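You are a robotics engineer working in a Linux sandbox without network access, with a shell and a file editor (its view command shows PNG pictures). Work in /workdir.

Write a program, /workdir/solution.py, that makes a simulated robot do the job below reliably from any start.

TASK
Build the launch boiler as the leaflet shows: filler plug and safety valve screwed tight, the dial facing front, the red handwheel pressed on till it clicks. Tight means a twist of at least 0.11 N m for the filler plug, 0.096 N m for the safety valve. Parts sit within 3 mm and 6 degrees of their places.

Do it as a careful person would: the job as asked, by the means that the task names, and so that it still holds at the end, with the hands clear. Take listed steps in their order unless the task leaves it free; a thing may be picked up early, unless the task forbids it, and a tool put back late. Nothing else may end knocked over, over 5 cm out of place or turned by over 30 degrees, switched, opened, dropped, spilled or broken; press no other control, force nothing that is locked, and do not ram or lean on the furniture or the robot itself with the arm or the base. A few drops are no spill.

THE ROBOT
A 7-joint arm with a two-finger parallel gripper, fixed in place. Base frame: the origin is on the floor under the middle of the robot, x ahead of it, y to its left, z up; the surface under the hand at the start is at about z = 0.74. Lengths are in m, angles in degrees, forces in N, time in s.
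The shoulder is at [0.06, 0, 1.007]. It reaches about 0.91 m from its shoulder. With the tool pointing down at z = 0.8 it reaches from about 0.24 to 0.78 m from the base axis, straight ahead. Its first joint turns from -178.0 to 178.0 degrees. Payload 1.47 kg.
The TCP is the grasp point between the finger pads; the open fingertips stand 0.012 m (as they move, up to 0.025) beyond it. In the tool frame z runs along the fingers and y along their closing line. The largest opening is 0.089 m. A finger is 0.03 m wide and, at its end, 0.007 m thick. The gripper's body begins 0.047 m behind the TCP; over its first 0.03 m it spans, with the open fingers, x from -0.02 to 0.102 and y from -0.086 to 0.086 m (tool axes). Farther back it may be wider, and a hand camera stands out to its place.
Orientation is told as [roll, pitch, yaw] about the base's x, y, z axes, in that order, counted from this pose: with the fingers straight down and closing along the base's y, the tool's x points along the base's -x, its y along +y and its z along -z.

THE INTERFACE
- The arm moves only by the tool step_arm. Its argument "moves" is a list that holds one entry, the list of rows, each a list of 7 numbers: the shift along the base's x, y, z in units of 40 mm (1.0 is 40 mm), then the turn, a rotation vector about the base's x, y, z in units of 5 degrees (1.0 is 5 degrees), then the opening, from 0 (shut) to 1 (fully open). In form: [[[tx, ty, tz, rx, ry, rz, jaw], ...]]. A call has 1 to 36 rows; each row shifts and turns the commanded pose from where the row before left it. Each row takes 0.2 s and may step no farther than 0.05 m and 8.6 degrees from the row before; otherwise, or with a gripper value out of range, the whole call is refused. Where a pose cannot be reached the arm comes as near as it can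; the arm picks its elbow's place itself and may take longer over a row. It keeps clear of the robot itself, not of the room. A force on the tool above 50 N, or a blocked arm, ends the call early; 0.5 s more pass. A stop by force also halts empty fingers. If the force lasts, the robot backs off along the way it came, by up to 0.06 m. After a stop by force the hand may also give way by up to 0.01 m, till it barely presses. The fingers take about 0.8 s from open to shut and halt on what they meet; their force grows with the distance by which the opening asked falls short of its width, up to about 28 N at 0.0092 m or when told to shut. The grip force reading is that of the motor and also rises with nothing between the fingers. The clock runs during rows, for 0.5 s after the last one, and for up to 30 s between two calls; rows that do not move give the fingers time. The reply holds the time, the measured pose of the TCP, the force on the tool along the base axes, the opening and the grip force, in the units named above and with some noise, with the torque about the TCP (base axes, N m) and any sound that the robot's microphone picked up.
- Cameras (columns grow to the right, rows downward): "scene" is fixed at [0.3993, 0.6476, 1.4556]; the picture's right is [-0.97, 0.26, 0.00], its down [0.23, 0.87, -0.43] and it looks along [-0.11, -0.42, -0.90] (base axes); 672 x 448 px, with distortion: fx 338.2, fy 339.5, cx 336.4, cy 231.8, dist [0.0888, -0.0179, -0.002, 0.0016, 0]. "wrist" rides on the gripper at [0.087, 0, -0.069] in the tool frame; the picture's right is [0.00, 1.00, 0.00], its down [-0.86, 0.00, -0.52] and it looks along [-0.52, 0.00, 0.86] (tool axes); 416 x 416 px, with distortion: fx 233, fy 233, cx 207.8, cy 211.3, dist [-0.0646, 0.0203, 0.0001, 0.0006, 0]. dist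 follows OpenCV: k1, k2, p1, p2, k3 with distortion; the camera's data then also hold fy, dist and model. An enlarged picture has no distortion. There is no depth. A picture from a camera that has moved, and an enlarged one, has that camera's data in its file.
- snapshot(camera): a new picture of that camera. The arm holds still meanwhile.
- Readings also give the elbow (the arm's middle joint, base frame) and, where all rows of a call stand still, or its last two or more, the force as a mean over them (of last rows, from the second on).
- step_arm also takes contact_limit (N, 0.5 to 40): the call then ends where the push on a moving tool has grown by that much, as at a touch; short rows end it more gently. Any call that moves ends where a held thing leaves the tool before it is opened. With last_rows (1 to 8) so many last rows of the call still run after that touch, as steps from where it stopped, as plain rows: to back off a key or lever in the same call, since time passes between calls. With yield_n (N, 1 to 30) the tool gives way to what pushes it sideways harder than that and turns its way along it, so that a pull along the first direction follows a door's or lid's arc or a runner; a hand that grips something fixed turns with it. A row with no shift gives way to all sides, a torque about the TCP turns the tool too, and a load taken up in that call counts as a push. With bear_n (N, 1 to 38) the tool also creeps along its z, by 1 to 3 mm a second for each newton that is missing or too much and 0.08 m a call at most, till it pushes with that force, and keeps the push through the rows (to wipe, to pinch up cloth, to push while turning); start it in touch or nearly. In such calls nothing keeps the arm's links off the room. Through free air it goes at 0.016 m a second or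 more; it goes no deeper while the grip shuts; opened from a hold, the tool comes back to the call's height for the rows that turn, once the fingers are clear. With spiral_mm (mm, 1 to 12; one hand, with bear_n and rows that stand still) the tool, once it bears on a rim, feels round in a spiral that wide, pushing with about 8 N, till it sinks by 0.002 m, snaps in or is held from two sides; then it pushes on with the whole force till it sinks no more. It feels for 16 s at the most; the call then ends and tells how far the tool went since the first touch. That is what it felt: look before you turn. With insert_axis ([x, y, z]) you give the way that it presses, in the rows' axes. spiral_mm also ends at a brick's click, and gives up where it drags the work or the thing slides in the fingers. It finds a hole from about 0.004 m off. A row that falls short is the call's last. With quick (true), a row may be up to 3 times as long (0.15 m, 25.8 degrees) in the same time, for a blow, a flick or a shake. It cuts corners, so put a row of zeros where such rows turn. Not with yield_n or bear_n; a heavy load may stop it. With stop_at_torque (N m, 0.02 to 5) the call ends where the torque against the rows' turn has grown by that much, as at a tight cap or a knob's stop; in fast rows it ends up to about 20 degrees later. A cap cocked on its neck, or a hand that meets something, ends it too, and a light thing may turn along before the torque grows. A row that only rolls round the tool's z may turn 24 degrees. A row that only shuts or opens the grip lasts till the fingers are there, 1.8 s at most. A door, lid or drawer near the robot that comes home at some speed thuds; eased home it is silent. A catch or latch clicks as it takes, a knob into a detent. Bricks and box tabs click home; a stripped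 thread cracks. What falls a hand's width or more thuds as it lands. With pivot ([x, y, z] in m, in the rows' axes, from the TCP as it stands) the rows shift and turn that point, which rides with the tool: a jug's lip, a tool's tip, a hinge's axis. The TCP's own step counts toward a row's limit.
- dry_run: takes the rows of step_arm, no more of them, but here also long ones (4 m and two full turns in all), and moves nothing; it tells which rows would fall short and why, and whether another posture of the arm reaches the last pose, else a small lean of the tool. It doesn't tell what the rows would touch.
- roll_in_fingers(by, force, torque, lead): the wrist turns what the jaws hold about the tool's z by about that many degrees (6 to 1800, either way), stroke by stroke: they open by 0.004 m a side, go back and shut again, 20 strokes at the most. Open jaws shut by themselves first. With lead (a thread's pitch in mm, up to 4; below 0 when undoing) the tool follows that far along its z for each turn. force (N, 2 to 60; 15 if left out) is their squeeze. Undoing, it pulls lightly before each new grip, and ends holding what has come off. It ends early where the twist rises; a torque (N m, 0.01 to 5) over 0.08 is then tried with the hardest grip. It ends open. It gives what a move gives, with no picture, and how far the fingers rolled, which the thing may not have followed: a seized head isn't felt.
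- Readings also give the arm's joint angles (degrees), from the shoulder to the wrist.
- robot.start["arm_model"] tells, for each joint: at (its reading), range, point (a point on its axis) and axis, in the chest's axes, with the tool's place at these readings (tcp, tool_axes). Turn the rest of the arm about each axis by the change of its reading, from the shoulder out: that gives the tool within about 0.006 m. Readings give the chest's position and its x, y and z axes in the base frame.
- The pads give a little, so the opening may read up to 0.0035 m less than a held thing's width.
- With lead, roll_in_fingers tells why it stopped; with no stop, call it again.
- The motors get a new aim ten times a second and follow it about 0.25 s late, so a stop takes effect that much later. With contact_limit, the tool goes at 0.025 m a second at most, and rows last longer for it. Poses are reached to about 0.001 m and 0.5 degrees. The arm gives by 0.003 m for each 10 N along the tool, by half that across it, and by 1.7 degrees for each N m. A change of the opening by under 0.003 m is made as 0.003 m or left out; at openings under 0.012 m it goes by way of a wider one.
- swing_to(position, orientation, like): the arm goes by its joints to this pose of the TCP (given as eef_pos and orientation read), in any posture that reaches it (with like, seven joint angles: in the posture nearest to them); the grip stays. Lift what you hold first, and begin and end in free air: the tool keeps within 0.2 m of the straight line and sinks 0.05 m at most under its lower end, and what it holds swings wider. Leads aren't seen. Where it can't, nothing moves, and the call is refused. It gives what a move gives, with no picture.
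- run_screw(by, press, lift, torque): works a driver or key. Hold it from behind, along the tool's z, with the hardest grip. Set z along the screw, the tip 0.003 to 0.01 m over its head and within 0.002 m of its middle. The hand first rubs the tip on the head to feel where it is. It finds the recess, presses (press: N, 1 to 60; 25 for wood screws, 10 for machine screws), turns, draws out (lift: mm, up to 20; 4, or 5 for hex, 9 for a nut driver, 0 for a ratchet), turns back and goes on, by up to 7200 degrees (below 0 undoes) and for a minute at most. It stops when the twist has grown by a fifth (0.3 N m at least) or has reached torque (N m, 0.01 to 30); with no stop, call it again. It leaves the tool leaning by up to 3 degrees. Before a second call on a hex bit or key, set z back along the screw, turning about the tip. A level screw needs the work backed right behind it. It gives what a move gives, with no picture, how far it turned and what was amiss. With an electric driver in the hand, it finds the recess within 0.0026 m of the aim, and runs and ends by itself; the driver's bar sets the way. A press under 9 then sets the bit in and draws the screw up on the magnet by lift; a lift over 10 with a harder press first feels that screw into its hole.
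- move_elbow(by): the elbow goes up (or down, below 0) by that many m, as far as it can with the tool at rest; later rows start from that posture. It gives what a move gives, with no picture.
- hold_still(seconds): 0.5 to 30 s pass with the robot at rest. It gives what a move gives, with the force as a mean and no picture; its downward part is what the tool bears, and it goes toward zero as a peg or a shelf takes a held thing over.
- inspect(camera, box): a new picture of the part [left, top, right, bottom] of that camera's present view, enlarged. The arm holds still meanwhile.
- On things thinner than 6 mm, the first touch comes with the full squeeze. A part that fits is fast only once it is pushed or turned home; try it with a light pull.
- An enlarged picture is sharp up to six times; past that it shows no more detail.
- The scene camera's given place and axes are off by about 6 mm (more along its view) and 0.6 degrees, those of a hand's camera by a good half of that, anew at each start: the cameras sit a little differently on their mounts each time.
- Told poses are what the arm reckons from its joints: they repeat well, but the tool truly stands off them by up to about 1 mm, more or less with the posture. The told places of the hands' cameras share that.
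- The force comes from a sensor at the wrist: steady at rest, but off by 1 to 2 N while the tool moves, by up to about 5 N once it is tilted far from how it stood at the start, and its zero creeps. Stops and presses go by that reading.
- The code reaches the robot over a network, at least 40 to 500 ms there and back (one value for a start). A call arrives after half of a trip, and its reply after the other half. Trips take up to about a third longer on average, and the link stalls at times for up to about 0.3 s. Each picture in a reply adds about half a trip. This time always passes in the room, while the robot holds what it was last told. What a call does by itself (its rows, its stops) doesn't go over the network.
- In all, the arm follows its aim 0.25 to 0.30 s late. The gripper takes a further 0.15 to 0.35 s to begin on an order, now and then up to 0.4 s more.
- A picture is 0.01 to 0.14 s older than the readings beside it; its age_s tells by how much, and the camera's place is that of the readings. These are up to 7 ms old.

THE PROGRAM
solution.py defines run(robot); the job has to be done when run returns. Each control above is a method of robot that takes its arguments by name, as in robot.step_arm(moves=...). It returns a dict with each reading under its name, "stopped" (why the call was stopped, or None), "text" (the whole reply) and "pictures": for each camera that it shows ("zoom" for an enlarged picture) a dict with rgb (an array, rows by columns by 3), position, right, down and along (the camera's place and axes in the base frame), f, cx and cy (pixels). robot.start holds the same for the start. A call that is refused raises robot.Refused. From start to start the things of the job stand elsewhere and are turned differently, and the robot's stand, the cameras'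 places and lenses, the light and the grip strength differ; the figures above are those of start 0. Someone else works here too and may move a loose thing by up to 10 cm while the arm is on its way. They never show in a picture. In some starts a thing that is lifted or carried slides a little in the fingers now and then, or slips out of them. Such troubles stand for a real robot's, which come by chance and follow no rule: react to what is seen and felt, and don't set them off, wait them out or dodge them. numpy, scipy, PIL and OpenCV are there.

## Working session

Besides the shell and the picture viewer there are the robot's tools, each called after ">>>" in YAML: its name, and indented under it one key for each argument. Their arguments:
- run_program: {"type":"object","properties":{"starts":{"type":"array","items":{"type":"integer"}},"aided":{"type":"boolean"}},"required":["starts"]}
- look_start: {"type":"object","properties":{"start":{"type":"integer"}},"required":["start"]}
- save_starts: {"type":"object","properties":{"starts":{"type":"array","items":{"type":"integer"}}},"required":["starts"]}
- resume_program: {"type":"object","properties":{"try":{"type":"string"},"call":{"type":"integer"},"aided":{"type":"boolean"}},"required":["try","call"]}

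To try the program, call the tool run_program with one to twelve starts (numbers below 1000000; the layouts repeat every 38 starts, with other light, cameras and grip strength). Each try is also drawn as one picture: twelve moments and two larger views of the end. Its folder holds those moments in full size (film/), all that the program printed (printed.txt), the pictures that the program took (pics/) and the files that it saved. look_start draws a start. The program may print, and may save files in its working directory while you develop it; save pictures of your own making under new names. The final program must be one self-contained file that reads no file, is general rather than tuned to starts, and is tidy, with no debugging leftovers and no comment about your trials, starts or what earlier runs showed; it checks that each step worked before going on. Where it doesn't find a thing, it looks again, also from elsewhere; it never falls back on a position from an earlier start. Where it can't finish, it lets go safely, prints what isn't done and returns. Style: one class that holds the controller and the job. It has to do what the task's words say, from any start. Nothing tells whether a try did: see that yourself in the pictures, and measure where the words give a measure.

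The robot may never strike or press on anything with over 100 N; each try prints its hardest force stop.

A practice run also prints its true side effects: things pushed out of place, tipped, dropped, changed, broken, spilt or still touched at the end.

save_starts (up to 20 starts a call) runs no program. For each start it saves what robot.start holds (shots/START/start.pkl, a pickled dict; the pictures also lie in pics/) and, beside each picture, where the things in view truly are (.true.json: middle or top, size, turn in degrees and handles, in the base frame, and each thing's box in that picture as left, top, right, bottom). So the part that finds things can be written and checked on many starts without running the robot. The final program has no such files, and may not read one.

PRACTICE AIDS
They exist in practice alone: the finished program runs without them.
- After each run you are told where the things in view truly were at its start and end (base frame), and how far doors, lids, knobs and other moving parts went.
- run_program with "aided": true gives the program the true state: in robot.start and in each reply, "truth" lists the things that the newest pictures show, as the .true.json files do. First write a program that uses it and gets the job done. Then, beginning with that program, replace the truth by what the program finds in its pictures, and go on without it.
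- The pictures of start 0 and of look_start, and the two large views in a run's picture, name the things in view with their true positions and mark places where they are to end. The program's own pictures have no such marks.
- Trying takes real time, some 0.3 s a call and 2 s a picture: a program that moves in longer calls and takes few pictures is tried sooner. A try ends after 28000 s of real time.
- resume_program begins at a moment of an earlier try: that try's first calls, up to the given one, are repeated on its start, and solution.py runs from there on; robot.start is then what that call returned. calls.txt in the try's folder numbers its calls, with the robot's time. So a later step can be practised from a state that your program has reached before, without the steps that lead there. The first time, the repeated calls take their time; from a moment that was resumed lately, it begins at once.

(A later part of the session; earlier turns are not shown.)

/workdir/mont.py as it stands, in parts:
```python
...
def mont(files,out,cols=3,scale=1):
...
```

```bash
cd /workdir && cat src/10_geometry.py src/20_kit.py
```

```text
"""Builds the launch boiler of the leaflet.

Every part has a small solid model. Poses are found by fitting the models' edges to pictures
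of the hand camera, grips are chosen by testing the hand against the models, and each part is
looked at before it is taken, while it is held and after it is set in.
Lengths are in mm and angles in degrees; poses are 4 x 4 matrices.
"""
from functools import lru_cache
from types import SimpleNamespace

import cv2
import numpy as np
from scipy.spatial.transform import Rotation

X, Y, Z = np.eye(3)


# ------------------------------------------------------------------ poses

def unit(v):
    v = np.asarray(v, float)
    return v / np.maximum(np.linalg.norm(v, axis=-1, keepdims=True), 1e-12)


def pose(position=(0, 0, 0), rotation=None):
    T = np.eye(4)
    T[:3, 3] = position
    if rotation is not None:
        T[:3, :3] = rotation
    return T


def shift(x=0.0, y=0.0, z=0.0):
    return pose((x, y, z))


def turn(axis, degrees):
    return pose(rotation=cv2.Rodrigues(unit(axis) * np.radians(degrees))[0])


def inverse(T):
    return pose(-T[:3, :3].T @ T[:3, 3], T[:3, :3].T)


def moved(T, points):
    return np.asarray(points) @ T[:3, :3].T + T[:3, 3]


def rotation_vector(R):
    return Rotation.from_matrix(R[:3, :3]).as_rotvec(degrees=True)


def angle_between(a, b):
    return float(np.degrees(np.arccos(np.clip(unit(a) @ unit(b), -1, 1))))


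def heading(v):
    return float(np.degrees(np.arctan2(v[1], v[0])))


def swing(a, b):
    """The shortest turn that takes direction a to direction b."""
    axis = np.cross(a, b)
    if np.linalg.norm(axis) < 1e-9:
        axis = np.cross(a, X if abs(unit(a)[0]) < 0.9 else Y)
    return turn(axis, angle_between(a, b))


def nudged(T, step):
    """T after a small shift (mm) and turn (radians) along its own axes."""
    return T @ pose(step[:3], cv2.Rodrigues(np.array(step[3:6], float))[0])


# ------------------------------------------------------------------ solids

def lathe(profile, paint, frame=np.eye(4), smooth=()):
    """A solid of revolution; the profile's (radius, height) points run from the bottom outward and up."""
    profile = np.array(profile, float)
    around = np.linspace(0, 2 * np.pi, 17)
    rings = np.stack([np.outer(profile[:, 0], np.cos(around)), np.outer(profile[:, 0], np.sin(around)),
                      np.outer(profile[:, 1], np.ones(17))], -1)
    faces = np.stack([rings[:-1, :-1], rings[:-1, 1:], rings[1:, 1:], rings[1:, :-1]], 2).reshape(-1, 4, 3)
    points, tangents = [np.zeros((0, 3))], [np.zeros((0, 3))]
    for index, (radius, height) in enumerate(profile):
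        if radius > 0 and index not in smooth:
            a = np.linspace(0, 2 * np.pi, max(12, int(radius * 3.5)), endpoint=False)
            points.append(np.c_[radius * np.cos(a), radius * np.sin(a), 0 * a + height])
            tangents.append(np.c_[-np.sin(a), np.cos(a), 0 * a])
    flanks = [np.zeros((0, 4))]
    for a, b in zip(profile[:-1], profile[1:]):
        if b[1] > a[1]:
            count = max(1, round(np.linalg.norm(b - a) / 1.8))
            share = (np.arange(count)[:, None] + 0.5) / count
            flanks.append(np.c_[a + share * (b - a), np.tile(unit(b - a), (count, 1))])
    return SimpleNamespace(faces=moved(frame, faces), points=moved(frame, np.vstack(points)), paint=paint,
                           tangents=np.vstack(tangents) @ frame[:3, :3].T, flanks=np.vstack(flanks), frame=frame)


def prism(outline, low, high, paint, frame=np.eye(4), smooth=(), fan=None, spacing=1.8):
    """An anticlockwise outline drawn out along z; all of the outline is in sight of the point `fan`."""
    outline = np.array(outline, float)
    fan = outline.mean(0) if fan is None else fan
    faces, lines = [], []
    for index, (a, b) in enumerate(zip(outline, np.roll(outline, -1, 0))):
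        a0, b0, a1, b1 = [*a, low], [*b, low], [*a, high], [*b, high]
        faces.append([a0, b0, b1, a1])
        lines += [(a0, b0), (a1, b1)] + ([] if index in smooth else [(a0, a1)])
        if len(outline) > 4:
            faces += [[a1, b1, [*fan, high], [*fan, high]], [b0, a0, [*fan, low], [*fan, low]]]
    if len(outline) == 4:
        faces += [[[*p, high] for p in outline], [[*p, low] for p in outline[::-1]]]
    points, tangents = [], []
    for a, b in np.array(lines, float):
        count = max(1, round(np.linalg.norm(b - a) / spacing))
        points.append(a + (np.arange(count)[:, None] + 0.5) / count * (b - a))
        tangents.append(np.tile(unit(b - a), (count, 1)))
    return SimpleNamespace(faces=moved(frame, np.array(faces, float)), points=moved(frame, np.vstack(points)),
                           tangents=np.vstack(tangents) @ frame[:3, :3].T, flanks=(), paint=paint)


def block(xs, ys, zs, paint, spacing=1.8):
    (x0, x1), (y0, y1), (z0, z1) = sorted(xs), sorted(ys), sorted(zs)
    return prism([(x0, y0), (x1, y0), (x1, y1), (x0, y1)], z0, z1, paint, spacing=spacing)


def rod(a, b, radius, paint):
    a, b = np.array(a, float), np.array(b, float)
    length = np.linalg.norm(b - a)
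    return lathe([(radius, 0), (radius, length)], paint, pose(a) @ swing(Z, b - a), smooth=(0, 1))


def hexagon(flats, low, high, paint, frame=np.eye(4)):
    a = np.radians(np.arange(0, 360, 60))
    return prism(np.c_[np.cos(a), np.sin(a)] * flats / 3 ** 0.5, low, high, paint, frame)


def model(*solids, grain=2.5):
    """Solids joined to a thing: faces, sharp edges, round flanks and points spread over its skin."""
    faces = np.vstack([s.faces for s in solids])
    normals = unit(np.cross(faces[:, 2] - faces[:, 0], faces[:, 3] - faces[:, 1]))
    paints = np.concatenate([[s.paint] * len(s.faces) for s in solids])
    skin, owner = [], []
    for index, (a, b, c, d) in enumerate(faces):
        spans = np.linalg.norm([b - a + c - d, d - a + c - b], axis=1) / 2
        u, v = (((np.arange(n) + 0.5) / n) for n in np.maximum(1, np.round(spans / grain)).astype(int))
        u, v = u[:, None, None], v[None, :, None]
        skin.append(((a + u * (b - a)) * (1 - v) + (d + u * (c - d)) * v).reshape(-1, 3))
        owner += [index] * len(skin[-1])
    skin, points = np.vstack(skin), np.vstack([s.points for s in solids])
    low, high = faces.reshape(-1, 3).min(0), faces.reshape(-1, 3).max(0)
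    return SimpleNamespace(faces=faces, normals=normals, points=points, rounds=[s for s in solids if len(s.flanks)],
                           tangents=np.vstack([s.tangents for s in solids]), skin=skin, skin_normals=normals[owner],
                           skin_paints=paints[owner], cloud=np.vstack([skin, points]), low=low, high=high,
                           middle=(low + high) / 2, reach=float(np.linalg.norm(faces - (low + high) / 2, axis=2).max()))


def hidden(shape, eye, points, slack=0.8):
    """Which of the points the shape hides from the eye; both are in the shape's frame."""
    depth = np.einsum('ij,ij->i', shape.normals, shape.faces[:, 0] - eye)
    front = depth < 0
    corners = shape.faces[front] - eye
    walls = np.cross(np.roll(corners, -1, 1), corners).astype(np.float32)
    length = np.linalg.norm(points - eye, axis=1)
    rays = ((points - eye) / length[:, None]).astype(np.float32).T
    hit = (shape.normals[front] / depth[front, None]).astype(np.float32) @ rays > 1 / (length - slack).astype(np.float32)
    for k in range(4):
        hit &= walls[:, k] @ rays >= 0
    return hit.any(0)


def visible_edges(shape, eye, most=600):
    """Points and tangents of the shape's edges and outlines that are in sight of the eye."""
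    points, tangents = [shape.points], [shape.tangents]
    for solid in shape.rounds:
        e = moved(inverse(solid.frame), eye)
        r, z, dr, dz = solid.flanks.T
        cosine = (r - dr / dz * (z - e[2])) / max(np.hypot(e[0], e[1]), 1e-6)
        seen = abs(cosine) < 1
        for side in (1, -1):
            a = np.arctan2(e[1], e[0]) + side * np.arccos(cosine[seen])
            points.append(moved(solid.frame, np.c_[r[seen] * np.cos(a), r[seen] * np.sin(a), z[seen]]))
            tangents.append(np.c_[dr[seen] * np.cos(a), dr[seen] * np.sin(a), dz[seen]] @ solid.frame[:3, :3].T)
    points, tangents = np.vstack(points), np.vstack(tangents)
    if len(points) > 2 * most:
        some = np.linspace(0, len(points) - 1, 2 * most).astype(int)
        points, tangents = points[some], tangents[some]
    seen = ~hidden(shape, eye, points)
    return points[seen], tangents[seen]


# ------------------------------------------------------------------ the kit

def wall(a, b, side, height):
    """A socket's wall from a to b, 3 mm thick to the given side, with a lead-in on its inner face."""
    a, b = (np.array([*p, 0.0]) for p in ((a, b) if side > 0 else (b, a)))
    along = unit(b - a)
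    return prism([(0, 0), (3, 0), (3, height), (1.3, height), (0, height - 1.8)], 0, np.linalg.norm(b - a), 'brass',
                 pose(a, np.c_[np.cross(Z, along), Z, along]), spacing=2.5)


def bedplate_model():
    solids = [block((-97.6, 186.6), (-55, 55), (-12, 0), 'grey', spacing=4),
              lathe([(21.9, 0), (21.9, 6.6), (19.7, 6.6), (18.4, 4.6), (18.4, 0)], 'brass', shift(156.6))]
    for s in (1, -1):
        solids.append(wall((s * 42.6, -18.5), (s * 42.6, 18.5), -s, 6))
        for u in (1, -1):
            solids += [wall((s * 62.3 + u * 6.4, -39.5), (s * 62.3 + u * 6.4, 39.5), -u, 10),
                       wall((s * 62.3 - 6.4, u * 36.5), (s * 62.3 + 6.4, u * 36.5), u, 10),
                       wall((s * 32.5, u * 15.5), (s * 42.6, u * 15.5), u * s, 6)]
            solids += [wall((s * 34.6, u * 31.2 + w * 2.3), (s * 50.7, u * 31.2 + w * 2.3), w * s, 8.8) for w in (1, -1)]
    return model(*solids, grain=4)


def barrel_model():
    lengthwise = turn(Y, 90)
    solids = [lathe([(0, -96), (23, -95), (27, -92), (27, 73)], 'copper', lengthwise, smooth=(1, 3)),
              lathe([(27, 73), (27, 106), (22.5, 109.4), (0, 109.4)], 'black', lengthwise, smooth=(0,)),
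              block((-90.4, -75.8), (-7.3, 7.3), (22, 36.1), 'brass'),
              lathe([(10, 24), (10, 36), (6, 36), (6, 27)], 'brass', shift(-43.2), smooth=(0,)),
              lathe([(8.4, 24), (8.4, 36), (4.4, 36), (4.4, 27)], 'brass', shift(3.1), smooth=(0,)),
              lathe([(16, 20), (16, 30), (9, 30), (9, 40.6), (7.5, 42.3), (0, 42.3)], 'brass', shift(46.3), smooth=(0,)),
              lathe([(15, 20), (15, 30), (0, 30)], 'black', shift(89.6), smooth=(0,)),
              lathe([(9, 30), (9, 42.7), (7.5, 44.4), (0, 44.4)], 'steel', shift(89.6)),
              lathe([(0, 0.3), (6.8, 0.3), (6.8, 17.3), (4.7, 17.3), (3.5, 15.8), (3.5, 9)], 'brass', shift(116.7))]
    for s in (1, -1):
        solids.append(lathe([(27, -2.5), (29.5, -1.4), (29.5, 1.4), (27, 2.5)], 'brass', shift(s * 72.5) @ lengthwise))
        solids += [block((s * 56, s * 68), (u * 25, u * 35), (-5.2, -0.2), 'brass') for u in (1, -1)]
    return model(*solids, grain=4)


def burner_model():
    collars = [lathe([(8, 16.5), (8, 24), (7.3, 24), (6.3, 23), (6.3, 17.5), (0, 17.5)], 'brass', shift(x)) for x in (-24, 24)]
    return model(block((-42, 42), (-15, 15), (0, 16.5), 'brass'), *collars, lathe([(4.7, 16.5), (4.7, 20.5), (0, 20.5)], 'brass'))


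def saddle_model():
    hollow = [(27 * np.sin(a), 63.2 - 27 * np.cos(a)) for a in np.linspace(1, -1, 9) * np.arccos(5.2 / 27)]
    return model(prism([(-36, 0), (36, 0), (36, 58), *hollow, (-36, 58)], -6, 6, 'black', turn(Z, 90) @ turn(X, 90),
                       smooth=range(4, 11), fan=(0, 2)))


def dial_model():
    case = shift(z=37) @ turn(X, 90)
    return model(lathe([(0, -6.1), (14.1, -6.1), (15, -5.2), (15, 5.2), (14.1, 6.1), (13.1, 6.1)], 'brass', case),
                 lathe([(13.1, 6.1), (0, 6.1)], 'white', case, smooth=(0,)),
                 lathe([(3, 13.5), (3, 23)], 'brass', smooth=(1,)), hexagon(11.6, 9.6, 13.5, 'brass'),
                 block((-4, 4), (-4, 4), (0, 9.6), 'brass'))


def bend_model():
    solids = []
    for s in (1, -1):
        corner = [(s * (10 + 10 * np.cos(a)), 0, 37 + 10 * np.sin(a)) for a in np.radians([0, 30, 60, 90])]
        path = [(s * 20, 0, 18), *corner, (0, 0, 47)]
        solids += [rod(a, b, 3, 'copper') for a, b in zip(path, path[1:])]
        solids += [hexagon(10, 9, 18, 'brass', shift(s * 20)), lathe([(0, 0), (3, 0), (3, 9)], 'copper', shift(s * 20))]
    return model(*solids)


def rack_model():
    """The holders on the board, in the board's frame: on its top, under the middle of the bedplate's sockets."""
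    solids = [lathe([(outer, 0), (outer, 9), (inner, 9), (inner, 2), (0, 2)], 'brown', shift(x, y))
              for x, y, outer, inner in ((236.9, -23.2, 12, 6), (236.9, -91.3, 11, 4.5),
                                         (277.3, -167, 10, 3.5), (317.3, -167, 10, 3.5))]
    for s in (1, -1):
        solids += [block((300.2 + s * 4.3, 300.2 + s * 12.3), (-35.6, -11), (0, 9), 'brown'),
                   block((296, 304.4), (-23.3 + s * 4.3, -23.3 + s * 12.3), (0, 9), 'brown')]
        solids += [block((x + s * 6.4, x + s * 11), (20, 60), (0, 8), 'brown') for x in (-158, -216.5)]
        for u in (1, -1):
            solids += [block((-243.2 + s * 35, -243.2 + s * 55), (y + u * 2.3, y + u * 6.5), (0, 9), 'brown') for y in (-51.5, -103)]
            solids += [block((31 + s * 56, 31 + s * 68), (-146 + u * 28, -146 + u * 36), (0, 28), 'brown'),
                       block((31 + s * 28, 31 + s * 44), (-146 + u * 27.5, -146 + u * 38), (0, 20), 'brown')]
    return model(*solids)


BOARD_THICKNESS = 12
SHAPES = {
    'board': model(block((-328.2, 412.3), (-202.3, 107.7), (-BOARD_THICKNESS, 0), 'wood', spacing=4), grain=1000),
    'racks': rack_model(),
    'bedplate': bedplate_model(),
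    'barrel': barrel_model(),
    'burner': burner_model(),
    'saddle': saddle_model(),
    'dial': dial_model(),
    'bend': bend_model(),
    'shield': model(block((-50, 50), (-2, 2), (0, 50), 'steel')),
    'wick': model(lathe([(0, 0), (6, 0), (6, 15), (5, 16), (0, 16)], 'white'), grain=2),
    'plug': model(lathe([(0, 0), (5.5, 0), (5.5, 7), (9, 7), (9, 10), (11, 10), (11, 22), (0, 22)], 'brass')),
    'valve': model(lathe([(0, 0), (4, 0), (4, 7.4)], 'brass'), hexagon(15.2, 7.4, 19.1, 'brass'),
                   lathe([(5.9, 19.1), (5.9, 31.7), (3.7, 33.7), (1.4, 33.7)], 'brass'),
                   lathe([(1.4, 33.7), (1.4, 38.5), (2.5, 38.5), (2.5, 41), (0, 41)], 'steel'), grain=2),
    'dome': model(lathe([(0, 14), (9.3, 14), (9.3, 1.4), (10.5, 0), (15, 0), (15, 19), (14.1, 24), (12.1, 27.8),
                         (9.3, 30.3), (6, 31.5), (6, 33), (3, 33)], 'brass', smooth=(5, 6, 7, 8)),
                  lathe([(3, 33), (3, 41.1), (2.2, 42), (0, 42)], 'steel')),
    'wheel': model(lathe([(10.5, 1.4), (12, 0), (13.6, 0), (15, 1.4), (15, 8.6), (13.6, 10), (12, 10), (10.5, 8.6),
                          (10.5, 1.4)], 'red', smooth=(8,)),
                   lathe([(3, 0), (5.5, 0), (5.5, 10), (3, 10), (3, 0)], 'red', smooth=(4,))),
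    'separator': model(lathe([(0, 0), (16.9, 0), (18, 1.1), (18, 62), (17, 62), (16, 60.9), (16, 3), (0, 3)], 'brass')),
    'separator top': model(lathe([(0, 0), (14.4, 0), (15.6, 1.2), (15.6, 7), (19, 7), (19, 11.9), (18, 13), (8, 13)], 'black'),
                           lathe([(8, 13), (8, 25.3), (7.4, 26), (4.8, 26), (3.5, 24.5), (3.5, 17), (0, 17)], 'brass', smooth=(0,))),
    'funnel': model(lathe([(9.2, 1.3), (10.5, 0), (14.8, 0), (14.8, 3.3), (11.2, 3.3), (11.2, 80), (10.4, 80), (9.2, 78.7),
                           (9.2, 1.3)], 'black', smooth=(8,))),
    'funnel top': model(lathe([(7.2, 0), (8.2, 0), (8.9, 0.7), (8.9, 7.3), (11.6, 7.3), (11.6, 9.6), (15, 13), (15, 21),
                               (12.9, 21), (7.2, 12), (7.2, 0)], 'copper', smooth=(10,))),
}
```

```bash
cd /workdir && cat src/25_robot.py src/30_vision.py src/35_finding.py
```

```text
# ------------------------------------------------------------------ hand and arm

OPEN = 88.9
TOOL_DOWN = pose(rotation=np.diag([-1.0, 1.0, -1.0]))


def tip_reach(width):
    """How far the fingertips stand beyond the TCP; they swing on links."""
    return np.sqrt(55 ** 2 - (width / 2 - 9) ** 2) - 29.8


def finger_boxes(width):
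    """One finger's pad, plate and rib, as (x, y, z) ranges in the tool's frame."""
    y, z = width / 2, tip_reach(width)
    return [((-15, 15), (y, y + 2.1), (z - 38, z - 1.5)), ((-16, 16), (y + 2.1, y + 6.7), (z - 37, z)),
            ((-7.5, 7.5), (y + 6.7, y + 11.5), (z - 38, z - 9))]


def hand_boxes(width):
    """The half of the hand that lies at positive y, from the finger to the wrist."""
    y, z = width / 2, tip_reach(width)
    return np.array(finger_boxes(width) + [
        ((-16, 16), (y + 1, y + 19), (z - 56, z - 36)), ((-16, 16), (min(y, 12), y + 19), (-60, z - 50)),
        ((-16, 16), (0, y + 42), (-100, z - 54)), ((-24, 24), (0, 55), (-77, -47)), ((-39, 39), (0, 60), (-150, -77)),
        ((-52, 52), (0, 66), (-290, -150)), ((66, 118), (0, 19), (-112, -57)), ((30, 80), (0, 9), (-135, -75))])


@lru_cache(64)
def hand_model(width, boxes=8):
    return model(*[block(x, np.multiply(y, s), z, 'black', spacing=1.8 if boxes <= 3 else 30)
                   for x, y, z in hand_boxes(width)[:boxes] for s in (1, -1)], grain=1000)


def hand_gap(tool, width, cloud, boxes=slice(None)):
    """The least distance between the hand and the points; below zero where they are inside it."""
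    p = (cloud - tool[:3, 3]) @ tool[:3, :3]
    p[:, 1] = abs(p[:, 1])
    p = p[(p[:, 2] < 45) & (p[:, 1] < 105) & (p[:, 0] > -70) & (p[:, 0] < 135)]
    gap = 15.0
    for low, high in hand_boxes(width)[boxes].transpose(0, 2, 1):
        near = p[(p[:, 2] > low[2] - gap) & (p[:, 2] < high[2] + gap)]
        if len(near):
            gap = min(gap, np.maximum(low - near, near - high).max(1).min())
    return gap


def hand_corners(width):
    corners = np.array([np.meshgrid(*box) for box in hand_boxes(width)]).reshape(-1, 3, 8).transpose(0, 2, 1).reshape(-1, 3)
    return np.vstack([corners, corners * (1, -1, 1)])


def arm_model(start):
    told = start['arm_model']
    chest = pose(np.array(start['chest position']) * 1000, np.array(start['chest axes']).T)
    limits = np.array(told['range'], float) + (4, -4)
    limits[3, 0] = 26
    tool = pose(np.array(told['tcp']) * 1000, Rotation.from_matrix(np.array(told['tool_axes']).T).as_matrix())
    return SimpleNamespace(at=np.array(told['at']), limits=limits, points=moved(chest, np.array(told['point']) * 1000),
                           axes=unit(np.array(told['axis']) @ chest[:3, :3].T), tool=chest @ tool)


def forward(arm, joints):
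    """The tool's pose, and a point and the axis of each joint."""
    R, t = np.eye(3), np.zeros(3)
    points, axes = np.empty((7, 3)), np.empty((7, 3))
    for k, vector in enumerate(arm.axes * np.radians(joints - arm.at)[:, None]):
        points[k], axes[k] = R @ arm.points[k] + t, R @ arm.axes[k]
        R = R @ cv2.Rodrigues(vector)[0]
        t = points[k] - R @ arm.points[k]
    return pose(t, R) @ arm.tool, points, axes


def joints_for(arm, tool, seed=None):
    """Joint angles that reach the pose with the elbow up, or None."""
    if seed is None:
        wrist = tool[:3, 3] - 250 * tool[:3, 2] - arm.points[0]
        joints = np.array([heading(wrist), 10, 0, 110, 0, 60, 0.0])
        rest = forward(arm, joints)[0][:3, :3].T @ tool[:3, :3]
        joints[6] = heading((rest[0, 0] + rest[1, 1], rest[1, 0] - rest[0, 1]))
    else:
        joints = np.array(seed, float)
    ease = np.array([1, 1, 0.4, 1, 1, 1, 1])
    for _ in range(30):
        now, points, axes = forward(arm, joints)
        error = np.r_[tool[:3, 3] - now[:3, 3], 300 * cv2.Rodrigues(tool[:3, :3] @ now[:3, :3].T)[0].ravel()]
        if np.linalg.norm(error) < 0.3:
            if seed is None:
                joints[6] = (joints[6] + 180) % 360 - 180
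            return joints if arm.limits[6, 0] < joints[6] < arm.limits[6, 1] else None
        J = np.vstack([np.cross(axes, now[:3, 3] - points).T, 300 * axes.T]) * ease
        step = ease * (J.T @ np.linalg.solve(J @ J.T + 30 * np.eye(6), error))
        joints += np.degrees(step) * min(1, 0.5 / abs(step).max())
        joints[:6] = np.clip(joints[:6], *arm.limits[:6].T)
    return None


def awkwardness(joints):
    """How near a posture comes to the limits of the wrist and elbow, and to the wrist's dead point."""
    if joints is None:
        return np.inf
    return (max(0, abs(joints[6]) - 130) / 20 + max(0, 45 - joints[3]) / 20 + max(0, joints[3] - 160) / 10
            + max(0, 25 - joints[5]) / 12 + max(0, abs(joints[4]) - 60) / 30)


def between(a, b, step=12.0, step_degrees=4.0):
    """Poses on the straight way from a to b, with b but without a."""
    way, vector = b[:3, 3] - a[:3, 3], cv2.Rodrigues(b[:3, :3] @ a[:3, :3].T)[0].ravel()
    count = max(1, int(np.ceil(max(np.linalg.norm(way) / step, np.degrees(np.linalg.norm(vector)) / step_degrees))))
    return [pose(a[:3, 3] + way * s, cv2.Rodrigues(vector * s)[0] @ a[:3, :3]) for s in np.arange(1, count + 1) / count]


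# ------------------------------------------------------------------ pictures

def make_view(picture, lens, blockers=()):
    """An undistorted picture with its camera; `lens` is the correction to the camera's told pose."""
    told = pose(np.array(picture['position']) * 1000,
                Rotation.from_matrix(np.array([picture[k] for k in ('right', 'down', 'along')]).T).as_matrix())
    rgb = cv2.GaussianBlur(picture['rgb'].astype(np.float32), (0, 0), 0.7)
    red, green, blue = np.log(rgb + 25).transpose(2, 0, 1)
    tones = np.dstack([(red + green + blue) / 3, 1.5 * (red - green), 1.2 * (green - blue)])
    return SimpleNamespace(rgb=rgb, tones=tones, told=told, T=told @ lens, f=picture['f'],
                           centre=np.array([picture['cx'], picture['cy']]), size=np.array(rgb.shape[1::-1]),
                           blockers=list(blockers))


def project(view, points):
    p = (np.asarray(points) - view.T[:3, 3]) @ view.T[:3, :3]
    return p[..., :2] / np.maximum(p[..., 2:], 1.0) * view.f + view.centre


def onto_level(view, pixels, height):
    """Where the rays through the pixels meet a level plane."""
    pixels = np.asarray(pixels, float)
    rays = np.concatenate([(pixels - view.centre) / view.f, np.ones_like(pixels[..., :1])], -1) @ view.T[:3, :3].T
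    return view.T[:3, 3] + rays * (height - view.T[2, 3]) / np.minimum(rays[..., 2:], -1e-3)


def in_sight(view, points, margin=3):
    pixels = project(view, points)
    seen = ((pixels > margin) & (pixels < view.size - 1 - margin)).all(1)
    for shape, T in view.blockers:
        if seen.any():
            back = inverse(T)
            seen[seen] = ~hidden(shape, moved(back, view.T[:3, 3]), moved(back, points[seen]))
    return seen


def sample(image, pixels):
    pixels = pixels.astype(np.float32)
    return cv2.remap(image, pixels[..., 0], pixels[..., 1], cv2.INTER_LINEAR, borderMode=cv2.BORDER_REPLICATE)


def edges_in_view(shape, T, view):
    points, tangents = visible_edges(shape, moved(inverse(T), view.T[:3, 3]))
    world = moved(T, points)
    slant = np.linalg.norm(np.cross(tangents @ T[:3, :3].T, unit(world - view.T[:3, 3])), axis=1)
    seen = in_sight(view, world) & (slant > 0.25)
    return points[seen], tangents[seen]


def match_edges(view, T, points, tangents, reach):
    """Looks across each model edge, up to `reach` mm, for the picture's edge.

    Gives the gaps in mm, their weights, and how the gaps change with the thing's and the camera's pose."""
    C = inverse(view.T) @ T
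    p, t = moved(C, points), tangents @ C[:3, :3].T
    pixels = p[:, :2] / p[:, 2:] * view.f + view.centre
    along = unit(t[:, :2] * p[:, 2:] - p[:, :2] * t[:, 2:])
    across = np.c_[-along[:, 1], along[:, 0]]
    pixel_size = p[:, 2] / view.f
    spread = max(reach / np.median(pixel_size), 1.5)
    stride = max(1.0, spread / 16)
    steps = np.arange(-np.ceil(spread / stride) - 2, np.ceil(spread / stride) + 3) * stride
    line = pixels[:, None] + steps[None, :, None] * across[:, None]
    side = max(1.5, min(4.0, 0.5 / np.median(pixel_size))) * along[:, None]
    strips = [sample(view.tones, line + k * side) for k in (-1, 0, 1)]
    strip = sum(strips) / 3
    strength = np.linalg.norm(strip[:, 2:] - strip[:, :-2], axis=2)
    slant = np.linalg.norm(strips[2] - strips[0], axis=2)[:, 1:-1] / np.linalg.norm(side[0])
    left, here, right = strength[:, :-2], strength[:, 1:-1], strength[:, 2:]
    merit = here / (here + 0.1) * (here >= left) * (here > right) * (slant[:, 1:-1] < 0.6 * here + 0.01)
    best = (merit * np.exp(-(steps[2:-2] / (0.7 * spread)) ** 2)).argmax(1)
    pick = np.arange(len(best)), best
    fine = 0.5 * (right[pick] - left[pick]) / np.maximum(2 * here[pick] - left[pick] - right[pick], 1e-6)
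    gaps = (steps[2:-2][best] + np.clip(fine, -0.5, 0.5) * stride) * pixel_size
    push = np.c_[across, -(across * p[:, :2]).sum(1) / p[:, 2]]
    own = push @ C[:3, :3]
    return SimpleNamespace(gaps=gaps, weights=merit[pick], pixel_size=pixel_size,
                           by_thing=np.c_[own, np.cross(points, own)], by_camera=-np.c_[push, np.cross(p, push)])


def robust(match, reach):
    scale = np.maximum(0.35 * reach, 0.6 * match.pixel_size)
    return match.weights / (1 + (match.gaps / scale) ** 2) ** 2


def fit(shape, T, views, reaches=(3, 2, 1.2, 0.7, 0.5), give=(5, 5, 5, 10, 10, 10)):
    """Moves the model onto its edges in the views; `give` is its freedom (mm, degrees) along its own axes."""
    stiffness = np.diag(1 / np.r_[give[:3], np.radians(give[3:])] ** 2)
    start = T
    for reach in reaches:
        seen = [(view, *edges_in_view(shape, T, view)) for view in views]
        for _ in range(3):
            away = inverse(start) @ T
            H, g = stiffness.copy(), -stiffness @ np.r_[away[:3, 3], np.radians(rotation_vector(away))]
            for view, points, tangents in seen:
                if len(points) > 5:
                    m = match_edges(view, T, points, tangents, reach)
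                    w = robust(m, reach) / (0.4 + m.pixel_size) ** 2
                    H += (m.by_thing.T * w) @ m.by_thing
                    g += (m.by_thing.T * w) @ m.gaps
            T = nudged(T, np.linalg.solve(H, g))
    return T


def edge_support(shape, T, views):
    """The share of the model's edges in sight that lie on an edge of the pictures, and their number."""
    found = count = 0
    for view in views:
        points, tangents = edges_in_view(shape, T, view)
        if len(points) > 5:
            m = match_edges(view, T, points, tangents, 0.7)
            found += (np.minimum(m.weights / 0.4, 1) * (abs(m.gaps) < 0.35 + 0.5 * m.pixel_size)).sum()
            count += len(points)
    return found / max(count, 1), count


def fit_lens(things, views, lens, reaches):
    """Fits the camera's seat on the hand together with the things, each a [shape, pose, views, give] list."""
    size = 6 + 6 * len(things)
    seat = np.diag(1 / np.r_[[4.0] * 3, np.radians([0.5] * 3)] ** 2)
    for reach in reaches:
        seen = [[(view, *edges_in_view(shape, T, view)) for view in own] for shape, T, own, _ in things]
        for _ in range(3):
            H, g = np.zeros((size, size)), np.zeros(size)
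            H[:6, :6], g[:6] = seat, -seat @ np.r_[lens[:3, 3], np.radians(rotation_vector(lens))]
            for k, (_, T, _, give) in enumerate(things):
                columns = np.r_[0:6, 6 + 6 * k:12 + 6 * k]
                H[columns[6:], columns[6:]] += 1 / np.r_[give[:3], np.radians(give[3:])] ** 2
                for view, points, tangents in seen[k]:
                    if len(points) > 5:
                        m = match_edges(view, T, points, tangents, reach)
                        J, w = np.c_[m.by_camera, m.by_thing], robust(m, reach) / (0.2 + m.pixel_size) ** 2
                        H[np.ix_(columns, columns)] += (J.T * w) @ J
                        g[columns] += (J.T * w) @ m.gaps
            step = np.linalg.solve(H, g)
            lens = nudged(lens, step[:6])
            for view in views:
                view.T = view.told @ lens
            for k, thing in enumerate(things):
                thing[1] = nudged(thing[1], step[6 + 6 * k:12 + 6 * k])
    return lens


# ------------------------------------------------------------------ finding things

def top_view(view, frame, xs, ys, image=None):
    """The picture laid onto the plane z = 0 of the frame, and where it shows that plane."""
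    grid = np.stack([*np.meshgrid(xs, ys), np.zeros((len(ys), len(xs)))], -1)
    pixels = project(view, moved(frame, grid))
    ahead = moved(inverse(view.T) @ frame, grid)[..., 2] > 1
    return sample(view.tones if image is None else image, pixels), ahead & (sample(open_pixels(view), pixels) > 0.99)


def open_pixels(view):
    """1 where the picture is not covered by the hand."""
    mask = np.zeros(view.rgb.shape[:2], np.uint8)
    mask[2:-2, 2:-2] = 1
    shape, T = view.blockers[0]
    for face in project(view, moved(T, shape.faces)):
        cv2.fillConvexPoly(mask, face.clip(-20000, 20000).astype(np.int32), 0)
    return cv2.erode(mask, np.ones((5, 5), np.uint8)).astype(np.float32)


def bedplate_guesses(view, height, count=3):
    """Poses at which a dull, dark oblong of the bedplate's size stands out from warm, bright ground."""
    middle = onto_level(view, view.centre, height)
    plate, steps = SHAPES['bedplate'], np.arange(-600, 600, 5.0)
    inside = np.zeros((30, 64), np.float32)
    inside[4:-4, 4:-4] = 1
    guesses = []
    for yaw in range(0, 180, 4):
        frame = pose(middle) @ turn(Z, yaw)
        tones, seen = top_view(view, frame, steps, steps)
        score = sum(cv2.matchTemplate(-np.ascontiguousarray(channel), inside, cv2.TM_CCOEFF_NORMED)
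                    for channel in (tones[..., 0], tones[..., 1] + tones[..., 2]))
        score[cv2.matchTemplate(seen.astype(np.float32), inside, cv2.TM_CCORR) < 0.85 * inside.sum()] = -1
        row, column = np.unravel_index(score.argmax(), score.shape)
        guesses.append((score.max(), frame @ shift(steps[column] + 31.5 * 5, steps[row] + 14.5 * 5)))
    guesses.sort(key=lambda guess: -guess[0])
    return [T @ turn(Z, flip) @ shift(-plate.middle[0]) for _, T in guesses[:count] for flip in (0, 180)]
```

```bash
cd /workdir && cat src/50_control.py dev/keep.py dev/run_survey.py dv.py mont.py tab.py
```

```text
# ------------------------------------------------------------------ the job

class Setback(Exception):
    """A step did not work out; the message says why."""


class BoilerBuilder:
    """Drives the arm and builds the boiler."""

    def __init__(self, robot):
        self.robot = robot
        self.arm = arm_model(robot.start)
        self.note(robot.start)
        self.opening = OPEN
        self.lens = np.eye(4)
        self.mounts = [inverse(self.tool) @ make_view(robot.start['pictures']['wrist'], self.lens).told]
        self.mount = self.mounts[0]
        self.table = 740.0
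        self.things = {}
        self.held = None
        self.clutter = np.zeros((0, 3))

    # -------------------------------------------------------------- moving

    def note(self, reply):
        self.reply = reply
        self.tool = pose(np.array(reply['eef_pos']) * 1000,
                         Rotation.from_euler('xyz', reply['orientation'], degrees=True).as_matrix()) @ TOOL_DOWN
        self.joints = np.array(reply['joint angles'], float)
        self.width = reply['width'] * 1000
        self.force = np.array(reply['wrist_force'], float)
        return reply

    def rows_to(self, poses, start):
        rows = []
        for T in poses:
            rows.append([*((T[:3, 3] - start[:3, 3]) / 40).tolist(),
                         *(rotation_vector(T[:3, :3] @ start[:3, :3].T) / 5).tolist(), float(self.opening / OPEN)])
            start = T
        return rows

    def follow(self, poses, step=40.0, rest=1, **options):
        """Moves the tool through the poses; gives the reason if it was stopped on the way."""
        way = [self.tool]
        for T in poses:
            way += between(way[-1], T, step, 8.0)
        rows = self.rows_to(way[1:] + way[-1:] * rest, self.tool)
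        for first in range(0, len(rows), 36):
            stopped = self.note(self.robot.step_arm(moves=[rows[first:first + 36]], **options))['stopped']
            if stopped:
                return stopped
        return None

    def off_by(self, tool):
        away = inverse(tool) @ self.tool
        return max(np.linalg.norm(away[:3, 3]), np.linalg.norm(rotation_vector(away)))

    def settle_at(self, tool, within=0.6):
        """Steps to a pose close by until the readings agree with it."""
        for _ in range(3):
            if self.off_by(tool) <= within or self.follow([tool], step=10):
                break

    def set_opening(self, opening):
        self.opening = float(np.clip(opening, 0, OPEN))
        self.follow([self.tool], rest=2)

    def obstacles(self, *without):
        """Points on everything that stands on the table."""
        return np.vstack([self.clutter] + [moved(thing.T, thing.shape.cloud) for thing in self.things.values()
                                           if thing.T is not None and thing is not self.held
                                           and not any(thing is other for other in without)])

    def ground_gap(self, points):
        """The least height of the points over the board or the table."""
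        level = np.full(len(points), self.table)
        if 'board' in self.things:
            board = self.things['board']
            p = moved(inverse(board.T), points)[:, :2]
            level[((p > board.shape.low[:2] - 1) & (p < board.shape.high[:2] + 1)).all(1)] += BOARD_THICKNESS
        return (points[:, 2] - level).min()

    def room_at(self, tool, width, cloud):
        """The hand's clearance at a pose."""
        return min(hand_gap(tool, width, cloud), self.ground_gap(moved(tool, hand_corners(width))))

    def is_free(self, way, cloud, margin=8.0):
        """Whether hand, load and forearm keep clear along a way of (tool pose, joints)."""
        for tool, joints in way:
            if self.room_at(tool, self.opening, cloud) < margin:
                return False
            if self.held is not None:
                T, shape = tool @ self.held.grip, self.held.shape
                p = moved(inverse(T), cloud)
                if (np.maximum(shape.low - p, p - shape.high).max(1) < margin).any() \
                        or self.ground_gap(moved(T, shape.cloud)) < margin:
                    return False
            if joints is not None and not self.forearm_is_clear(joints, cloud):
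                return False
        return True

    def forearm_is_clear(self, joints, cloud):
        points = forward(self.arm, joints)[1]
        links = np.vstack([np.linspace(points[3], points[5], 8), points[6:]])
        high = cloud[cloud[:, 2] > links[:, 2].min() - 85]
        return links[:, 2].min() > self.table + 95 and not (np.linalg.norm(high[:, None] - links, axis=2) < 85).any()

    def raised(self, tool, height, seed):
        """A reachable pose over the given one, drawn toward the robot if need be, and its joints."""
        inward = unit((self.arm.points[0] - tool[:3, 3]) * (1, 1, 0))
        for pull in (0, 20, 45, 80, 120):
            T = pose(Z * max(0, height - tool[2, 3]) + inward * pull) @ tool
            joints = joints_for(self.arm, T, seed)
            if joints is not None:
                return T, joints
        return None

    def route(self, goal):
        """A clear way to the goal: up as far as is needed, across as the joints turn, and down."""
        end = joints_for(self.arm, goal)
        if end is None:
            return None
        cloud = self.obstacles()
        for height in self.table + np.array([0, 90, 130, 170, 210, 250, 290, 340]):
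            first, last = self.raised(self.tool, height, self.joints), self.raised(goal, height, end)
            if first is None or last is None:
                continue
            count = int(max(np.linalg.norm(last[0][:3, 3] - first[0][:3, 3]) / 15, abs(last[1] - first[1]).max() / 4)) + 1
            across = [(forward(self.arm, q)[0], q) for q in np.linspace(first[1], last[1], count + 1)[1:]]
            if self.is_free(across[1:-1], cloud) and self.is_free(
                    [(T, None) for T in between(self.tool, first[0])[1:] + between(last[0], goal)[:-1]], cloud, 1.0):
                return [first[0]] + [T for T, _ in across[1:-1:2]] + [last[0], goal]
        return None

    def travel(self, goal, speed=40.0):
        """Takes the tool through free air to the goal."""
        for attempt in range(3):
            way = self.route(goal)
            stopped = self.follow(way, step=speed) if way else 'no clear way'
            if not stopped and self.off_by(goal) < 4:
                return
            print('travel:', stopped, np.round(self.joints), np.round(joints_for(self.arm, goal) if way else 0))  # DEV
            if attempt < 2:
                self.reset_posture(goal)
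        raise Setback(f'the arm did not get there ({stopped})')

    def reset_posture(self, goal):
        """Rises, and swings by the joints to an elbow-up posture high over the goal."""
        first = self.raised(self.tool, self.table + 320, self.joints)
        if first is not None:
            self.follow([self.tool @ shift(z=-min(30.0, max(0.0, first[0][2, 3] - self.tool[2, 3]))), first[0]])
        last = self.raised(goal, self.table + 340, None)
        if last is not None and self.tool[2, 3] > self.table + 220:
            T, joints = last
            orientation = Rotation.from_matrix((T @ TOOL_DOWN)[:3, :3]).as_euler('xyz', degrees=True)
            try:
                self.note(self.robot.swing_to(position=(T[:3, 3] / 1000).tolist(), orientation=orientation.tolist(),
                                              like=joints.tolist()))
            except self.robot.Refused:
                pass

    # -------------------------------------------------------------- looking

    def look(self, points=None):
        """A picture from the hand's camera, enlarged about the points."""
        wrist = self.robot.start['pictures']['wrist']
        size = np.array(wrist['rgb'].shape[1::-1])
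        low, high = np.zeros(2), size
        if points is not None:
            p = moved(inverse(self.tool @ self.mount @ self.lens), points)
            p = p[:, :2] / np.maximum(p[:, 2:], 1.0)
            square = np.minimum((p ** 2).sum(1, keepdims=True), 2.0)
            pixels = p * (1 + wrist['dist'][0] * square + wrist['dist'][1] * square ** 2) * wrist['f'] + (wrist['cx'], wrist['cy'])
            pixels = pixels.clip(0, size)
            side = np.clip(np.ptp(pixels, axis=0).max() + 8, 70, size.min())
            low = np.clip((pixels.min(0) + pixels.max(0) - side) / 2, 0, size - side)
            high = low + side
        picture = self.robot.inspect(camera='wrist', box=[int(v) for v in (*low, *high)])['pictures']['zoom']
        view = make_view(picture, self.lens)
        if len(self.mounts) < 30:
            self.mounts.append(inverse(self.tool) @ view.told)
            self.mount = pose(np.median([T[:3, 3] for T in self.mounts], axis=0),
                              Rotation.from_matrix([T[:3, :3] for T in self.mounts]).mean().as_matrix())
        view.tool, view.width = view.told @ inverse(self.mount), self.width
        view.blockers = [(hand_model(round(self.width, 1)), view.tool)]
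        self.keep(view, picture)  # DEV
        return view

    def viewpoint(self, target, azimuth, elevation, distance, aside=6.0):
        """The tool pose from which the camera looks at the target along the azimuth, so steeply down."""
        slope = angle_between(self.mount[:3, 2], Z)
        R = turn(Z, azimuth) @ turn(Y, elevation - 90 + slope + aside - 12) @ TOOL_DOWN
        ray = (turn(Z, azimuth) @ turn(Y, elevation))[:3, 0]
        return pose(np.asarray(target) - ray * distance - R[:3, :3] @ self.mount[:3, 3]) @ R

    def go_to_viewpoint(self, target, azimuth, elevation, distance):
        """Goes to the clear and comfortable viewpoint that comes nearest to the one asked for."""
        cloud, choices = self.obstacles(), []
        for swerve in (0, 20, -20, 45, -45, 75, -75):
            for flatter in (0, 10, 20, -10):
                for farther in (0, 50):
                    tool = self.viewpoint(target, azimuth + swerve, elevation - flatter, distance + farther)
                    choices.append((abs(swerve) / 30 + abs(flatter) / 12 + farther / 50, tool))
        best = (np.inf, None)
        for cost, tool in sorted(choices, key=lambda choice: choice[0]):
            if cost < best[0]:
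                joints = joints_for(self.arm, tool)
                if cost + awkwardness(joints) < best[0] and self.is_free([(tool, joints)], cloud, 14):
                    best = (cost + awkwardness(joints), tool)
        if best[1] is None:
            raise Setback('no place to look from')
        self.travel(best[1])

    def add(self, name, kind, T):
        self.things[name] = SimpleNamespace(name=name, kind=kind, shape=SHAPES[kind], T=T, built=False, grip=None)
        return self.things[name]

    def find_bedplate(self):
        """Looks over the table from high up, from one place after another, until the bedplate is seen."""
        shape, height = SHAPES['bedplate'], self.table + 2 * BOARD_THICKNESS
        for k, (azimuth, radius) in enumerate(((30, 500), (0, 520), (55, 500), (-30, 520), (80, 480))):
            target = moved(turn(Z, azimuth), (radius, 0, height))
            tool = self.viewpoint(target, azimuth + (100, 80)[k % 2], 75, 470)
            if k == 0:
                self.reset_posture(tool)
            self.travel(tool)
            view = self.look()
            guesses = bedplate_guesses(view, height)
            view = self.look(moved(guesses[0], shape.cloud * 1.3))
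            fits = [fit(shape, T, [view], (9, 7, 5, 4, 3, 2), (15, 15, 1, 0.1, 0.1, 8)) for T in guesses]
            T = max(fits, key=lambda T: edge_support(shape, T, [view])[0])
            print('bedplate', np.round([edge_support(shape, T, [view])[0] for T in fits], 2))  # DEV
            if edge_support(shape, T, [view])[0] > 0.5:
                self.add('bedplate', 'bedplate', T)
                self.add('board', 'board', T @ shift(z=-BOARD_THICKNESS))
                return
        raise Setback('the bedplate was not found')

    def calibrate(self):
        """Finds how the camera sits on the hand, from the fingers and from views round the bedplate."""
        bedplate = self.things['bedplate']
        target, yaw = moved(bedplate.T, (20, -10, 0)), heading(bedplate.T[:3, 0])
        views, finger_views = [], []
        for azimuth, elevation in ((180, 88), (180, 48), (-90, 86), (0, 48), (0, 88), (-90, 64)):
            self.go_to_viewpoint(target, yaw + azimuth, elevation, 260)
            views.append(self.look(moved(bedplate.T, bedplate.shape.cloud * 1.1)))
        self.go_to_viewpoint(moved(bedplate.T, (-170, -60, 0)), yaw + 180, 60, 260)  # DEV
        for opening in (OPEN, 50, 20):
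            self.set_opening(opening)
            fingers = hand_model(round(self.width, 1), 3).points
            finger_views += [self.look(moved(self.tool, fingers[fingers[:, 1] * s > 0])) for s in (1, -1)]
        self.set_opening(OPEN)
        things = [[bedplate.shape, bedplate.T, views, (8, 8, 8, 1, 1, 3)]]
        self.lens = fit_lens(things, views, self.lens, (9, 9, 7, 5, 4, 3, 2, 1.5, 1, 0.7, 0.5))
        bedplate.T = things[0][1]
        self.things['board'].T = bedplate.T @ shift(z=-BOARD_THICKNESS)
        self.table = bedplate.T[2, 3] - 2 * BOARD_THICKNESS
        print('lens', self.lens[:3, 3], rotation_vector(self.lens), bedplate.T[:3, 3], edge_support(bedplate.shape, bedplate.T, views))  # DEV

    def sweep(self):
        """Pictures of the whole board and the table round it, each spot from two or more sides."""
        board = self.things['board'].T
        yaw, views = heading(board[:3, 0]), []
        for xs, azimuth in (((-270, -40, 190, 350), 180), ((350, 150, -70, -290), 0)):
            for x in xs:
                self.go_to_viewpoint(moved(board, (x, -30, 0)), yaw + azimuth, 70, 400)
                for y in (-135, 75):
                    views.append(self.look(moved(board, [(x + dx, y + dy, 0) for dx in (-140, 140) for dy in (-130, 130)])))
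        return views

    def keep(self, view, picture):
        if not hasattr(self, 'kept'): self.kept = []
        self.kept.append(dict(picture={k: v for k, v in picture.items()}, tool=view.tool, width=view.width, tag=getattr(self, 'tag', ''), lens=self.lens, mount=self.mount))

    def dump(self, **more):
        import pickle
        pickle.dump(dict(kept=self.kept, lens=self.lens, mount=self.mount, table=self.table, things={n: t.T for n, t in self.things.items()}, start={k: v for k, v in self.robot.start.items() if k != 'pictures'}, **more), open('log.pkl', 'wb'))


def run(robot):
    b = BoilerBuilder(robot)
    try:
        b.tag = 'find'; b.find_bedplate()
        board = b.things['board'].T
        b.clutter = moved(board, np.array([(x, y, z) for x in range(-350, 400, 15) for y, z in [(y, 90) for y in range(-220, 200, 15)] + [(170 + 0.4 * z, z) for z in range(0, 300, 15)]], float))
        b.tag = 'cal'; b.calibrate()
        b.tag = 'sweep'; b.sweep()
    finally:
        b.dump()
import glob,pickle,json,sys,time
for _f in sorted(glob.glob('/workdir/src/[1-4]*.py')): exec(compile(open(_f).read(),_f,'exec'))
from mont import mont
np.set_printoptions(precision=2,suppress=True,linewidth=170)
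def overlay(view,items,scale=1,crop=None,col=(0,255,0)):
    im=view.rgb[...,::-1].clip(0,255).astype(np.uint8); o=np.zeros(2)
    if crop is not None:
        c=project(view,crop[0]); h=crop[1]*view.f/np.linalg.norm(crop[0]-view.T[:3,3]); scale=crop[2]/(2*h); o=c-h
        im=cv2.warpAffine(im,np.array([[scale,0,-o[0]*scale],[0,scale,-o[1]*scale]]),(crop[2],crop[2]),flags=cv2.INTER_CUBIC)
    else: im=cv2.warpAffine(im,np.array([[scale,0,0],[0,scale,0.]]),(int(im.shape[1]*scale),int(im.shape[0]*scale)),flags=cv2.INTER_CUBIC)
    for shape,T in items:
        p,t=edges_in_view(shape,T,view)
        for u in (project(view,moved(T,p))-o)*scale: cv2.circle(im,(int(u[0]*8),int(u[1]*8)),7,col,-1,cv2.LINE_AA,3)
    return im
def ortho(view,T,xr,yr,res,grid=5):
    "picture of plane z=0 of frame T with a mm grid"
    xs=np.arange(xr[0],xr[1],1/res); ys=np.arange(yr[1],yr[0],-1/res)
    P=np.stack([*np.meshgrid(xs,ys),np.zeros((len(ys),len(xs)))],-1)
    u=project(view,moved(T,P)).astype(np.float32)
    im=cv2.remap(view.rgb,u[...,0],u[...,1],cv2.INTER_CUBIC)[...,::-1].clip(0,255).astype(np.uint8).copy()
    for x in range(int(np.ceil(xr[0]/grid))*grid,int(xr[1]),grid):
        c=int(round((x-xr[0])*res))
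        if x%(2*grid)==0: cv2.putText(im,str(x),(c-8,10),0,0.33,(255,255,0),1)
        for y in range(int(np.ceil(yr[0]/grid))*grid,int(yr[1]),grid):
            r=int(round((yr[1]-y)*res)); im[max(r-1,0):r+1,max(c-1,0):c+1]=(255,255,0) if (x%(2*grid)==0 and y%(2*grid)==0) else (255,0,255)
            if y%(2*grid)==0 and c<grid*res+1: cv2.putText(im,str(y),(0,r+3),0,0.33,(255,255,0),1)
    return im
def show(T): return np.r_[T[:3,3],Rotation.from_matrix(T[:3,:3]).as_euler('xyz',degrees=True)]
def all_edges(shape,eye):
    global hidden
    h=hidden; hidden=lambda s,e,p,slack=0: np.zeros(len(p),bool)
    try: r=visible_edges(shape,eye,10**6)
    finally: hidden=h
    return r
def fitdims(build,par,inst,reaches=(2,1.5,1,0.7,0.5,0.4,0.4),sig=1.5):
    "inst: [T,views,give]"
    keys=list(par); x0=np.array([par[k] for k in keys],float); x=x0.copy(); n=len(keys)
    mk=lambda x: build(SimpleNamespace(**dict(zip(keys,x))))
    for reach in reaches:
        sh=mk(x); per=[mk(x+0.003*np.eye(n)[i]) for i in range(n)]
        H=np.zeros((n+6*len(inst),)*2); g=np.zeros(len(H)); H[:n,:n]=np.eye(n)/sig**2; g[:n]=(x0-x)/sig**2
        for k,it in enumerate(inst):
            it[0]=fit(sh,it[0],it[1],(reach,),it[2]); T=it[0]
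            cols=np.r_[0:n,n+6*k:n+6*k+6]; H[cols[n:],cols[n:]]+=1/np.r_[it[2][:3],np.radians(it[2][3:])]**2
            for v in it[1]:
                eye=moved(inverse(T),v.T[:3,3]); p,t=all_edges(sh,eye)
                ok=~hidden(sh,eye,p)&in_sight(v,moved(T,p))&(np.linalg.norm(np.cross(t,unit(p-eye)),axis=1)>0.25)
                if ok.sum()<6: continue
                m=match_edges(v,T,p[ok],t[ok],reach); J=np.zeros((ok.sum(),n))
                for i in range(n):
                    q=all_edges(per[i],eye)[0]; e=0.003
                    if len(q)!=len(p): q=all_edges(mk(x-0.003*np.eye(n)[i]),eye)[0]; e=-0.003
                    if len(q)==len(p): J[:,i]=((q-p)[ok]/e*m.by_thing[:,:3]).sum(1)
                J=np.c_[J,m.by_thing]; w=robust(m,reach)/(0.4+m.pixel_size)**2
                H[np.ix_(cols,cols)]+=(J.T*w)@J; g[cols]+=(J.T*w)@m.gaps
        d=np.linalg.solve(H,g); x+=d[:n]
        for k,it in enumerate(inst): it[0]=nudged(it[0],d[n+6*k:n+6*k+6])
    sd=np.sqrt(np.diag(np.linalg.inv(H)))[:n]
    print(' '.join('%s=%.1f%s'%(k,v,'?' if s>0.4 else '') for k,v,s in zip(keys,x,sd)),'| sup',[round(float(edge_support(mk(x),it[0],it[1])[0]),2) for it in inst])
    return mk(x)
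def multistart(shape,c,views,tilt,n=24,give=(8,8,8,20,20,20)):
    best=[]
    for a in np.arange(n)*360/n:
        T=pose(c)@turn(Z,a)@turn(Y,tilt)@pose(-shape.middle)
        T=fit(shape,T,views,(5,4,3,2,1.2,0.7),give); best.append((edge_support(shape,T,views)[0],a,T))
    return max(best,key=lambda b:b[0])[2]
import sys,glob,cv2,numpy as np
def mont(files,out,cols=3,scale=1):
    ims=[cv2.imread(f) if isinstance(f,str) else f for f in files]
    h=max(i.shape[0] for i in ims);w=max(i.shape[1] for i in ims)
    M=np.zeros((h*((len(ims)+cols-1)//cols),w*cols,3),np.uint8)
    for k,i in enumerate(ims):
        i=i.copy()
        if isinstance(files[k],str): cv2.putText(i,files[k].split('/')[-1][:3],(2,14),0,0.5,(255,0,255),1)
        M[k//cols*h:k//cols*h+i.shape[0],k%cols*w:k%cols*w+i.shape[1]]=i
    if scale!=1: M=cv2.resize(M,None,fx=scale,fy=scale,interpolation=cv2.INTER_AREA if scale<1 else cv2.INTER_CUBIC)
    cv2.imwrite(out,M)
if __name__=='__main__':
    d=glob.glob('runs/%s*'%sys.argv[1])[0]
    ids=[]
    for t in sys.argv[2].split(','):
        ids+=list(range(int(t.split('-')[0]),int(t.split('-')[-1])+1))
    f=[x for i in ids for x in sorted(glob.glob('%s/pics/%03d_*.png'%(d,i)))]
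    mont(f,'v/a.png',int(sys.argv[3]) if len(sys.argv)>3 else 3,float(sys.argv[4]) if len(sys.argv)>4 else 1)
import json,numpy as np,pickle,collections
T={}
for s in range(40):
    th={}
    for c in ['scene','wrist']:
        for x in json.load(open('shots/%d/pics/000_%s.true.json'%(s,c)))['things']:
            th[(x['name'],tuple(x['centre']))]=x
    T[s]=list(th.values())
if __name__=='__main__':
    names=collections.Counter(x['name'] for s in T for x in T[s])
    print(names)
    print(set(k for s in T for x in T[s] for k in x))
    for s in T:
        d=pickle.load(open('shots/%d/start.pkl'%s,'rb'))
        b=[x for x in T[s] if x['name']=='copper boiler barrel']
        print(s,len(T[s]),d['eef_pos'],np.round(d['pictures']['scene']['position'],2),b and (b[0]['centre'],b[0]['yaw']),[(x['name'].split()[-1],x['tilt']) for x in T[s] if x['tilt']>2])
```

```bash
cd /workdir && ls runs/010_start39 runs/010_start39/pics && python3 - <<'E'
from mont import mont
import glob
mont(sorted(glob.glob('runs/010_start39/pics/*zoom*.png'))[:10],'v/a.png',4,0.8)
E
```

```text
runs/010_start39:
calls.txt
film
film.png
log.pkl
pics
printed.txt
solution.py

runs/010_start39/pics:
000_scene.json
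000_scene.png
000_wrist.json
000_wrist.png
005_zoom.json
005_zoom.png
006_zoom.json
006_zoom.png
008_zoom.json
008_zoom.png
009_zoom.json
009_zoom.png
012_zoom.json
012_zoom.png
013_zoom.json
013_zoom.png
016_zoom.json
016_zoom.png
017_zoom.json
017_zoom.png
020_zoom.json
020_zoom.png
021_zoom.json
021_zoom.png
```

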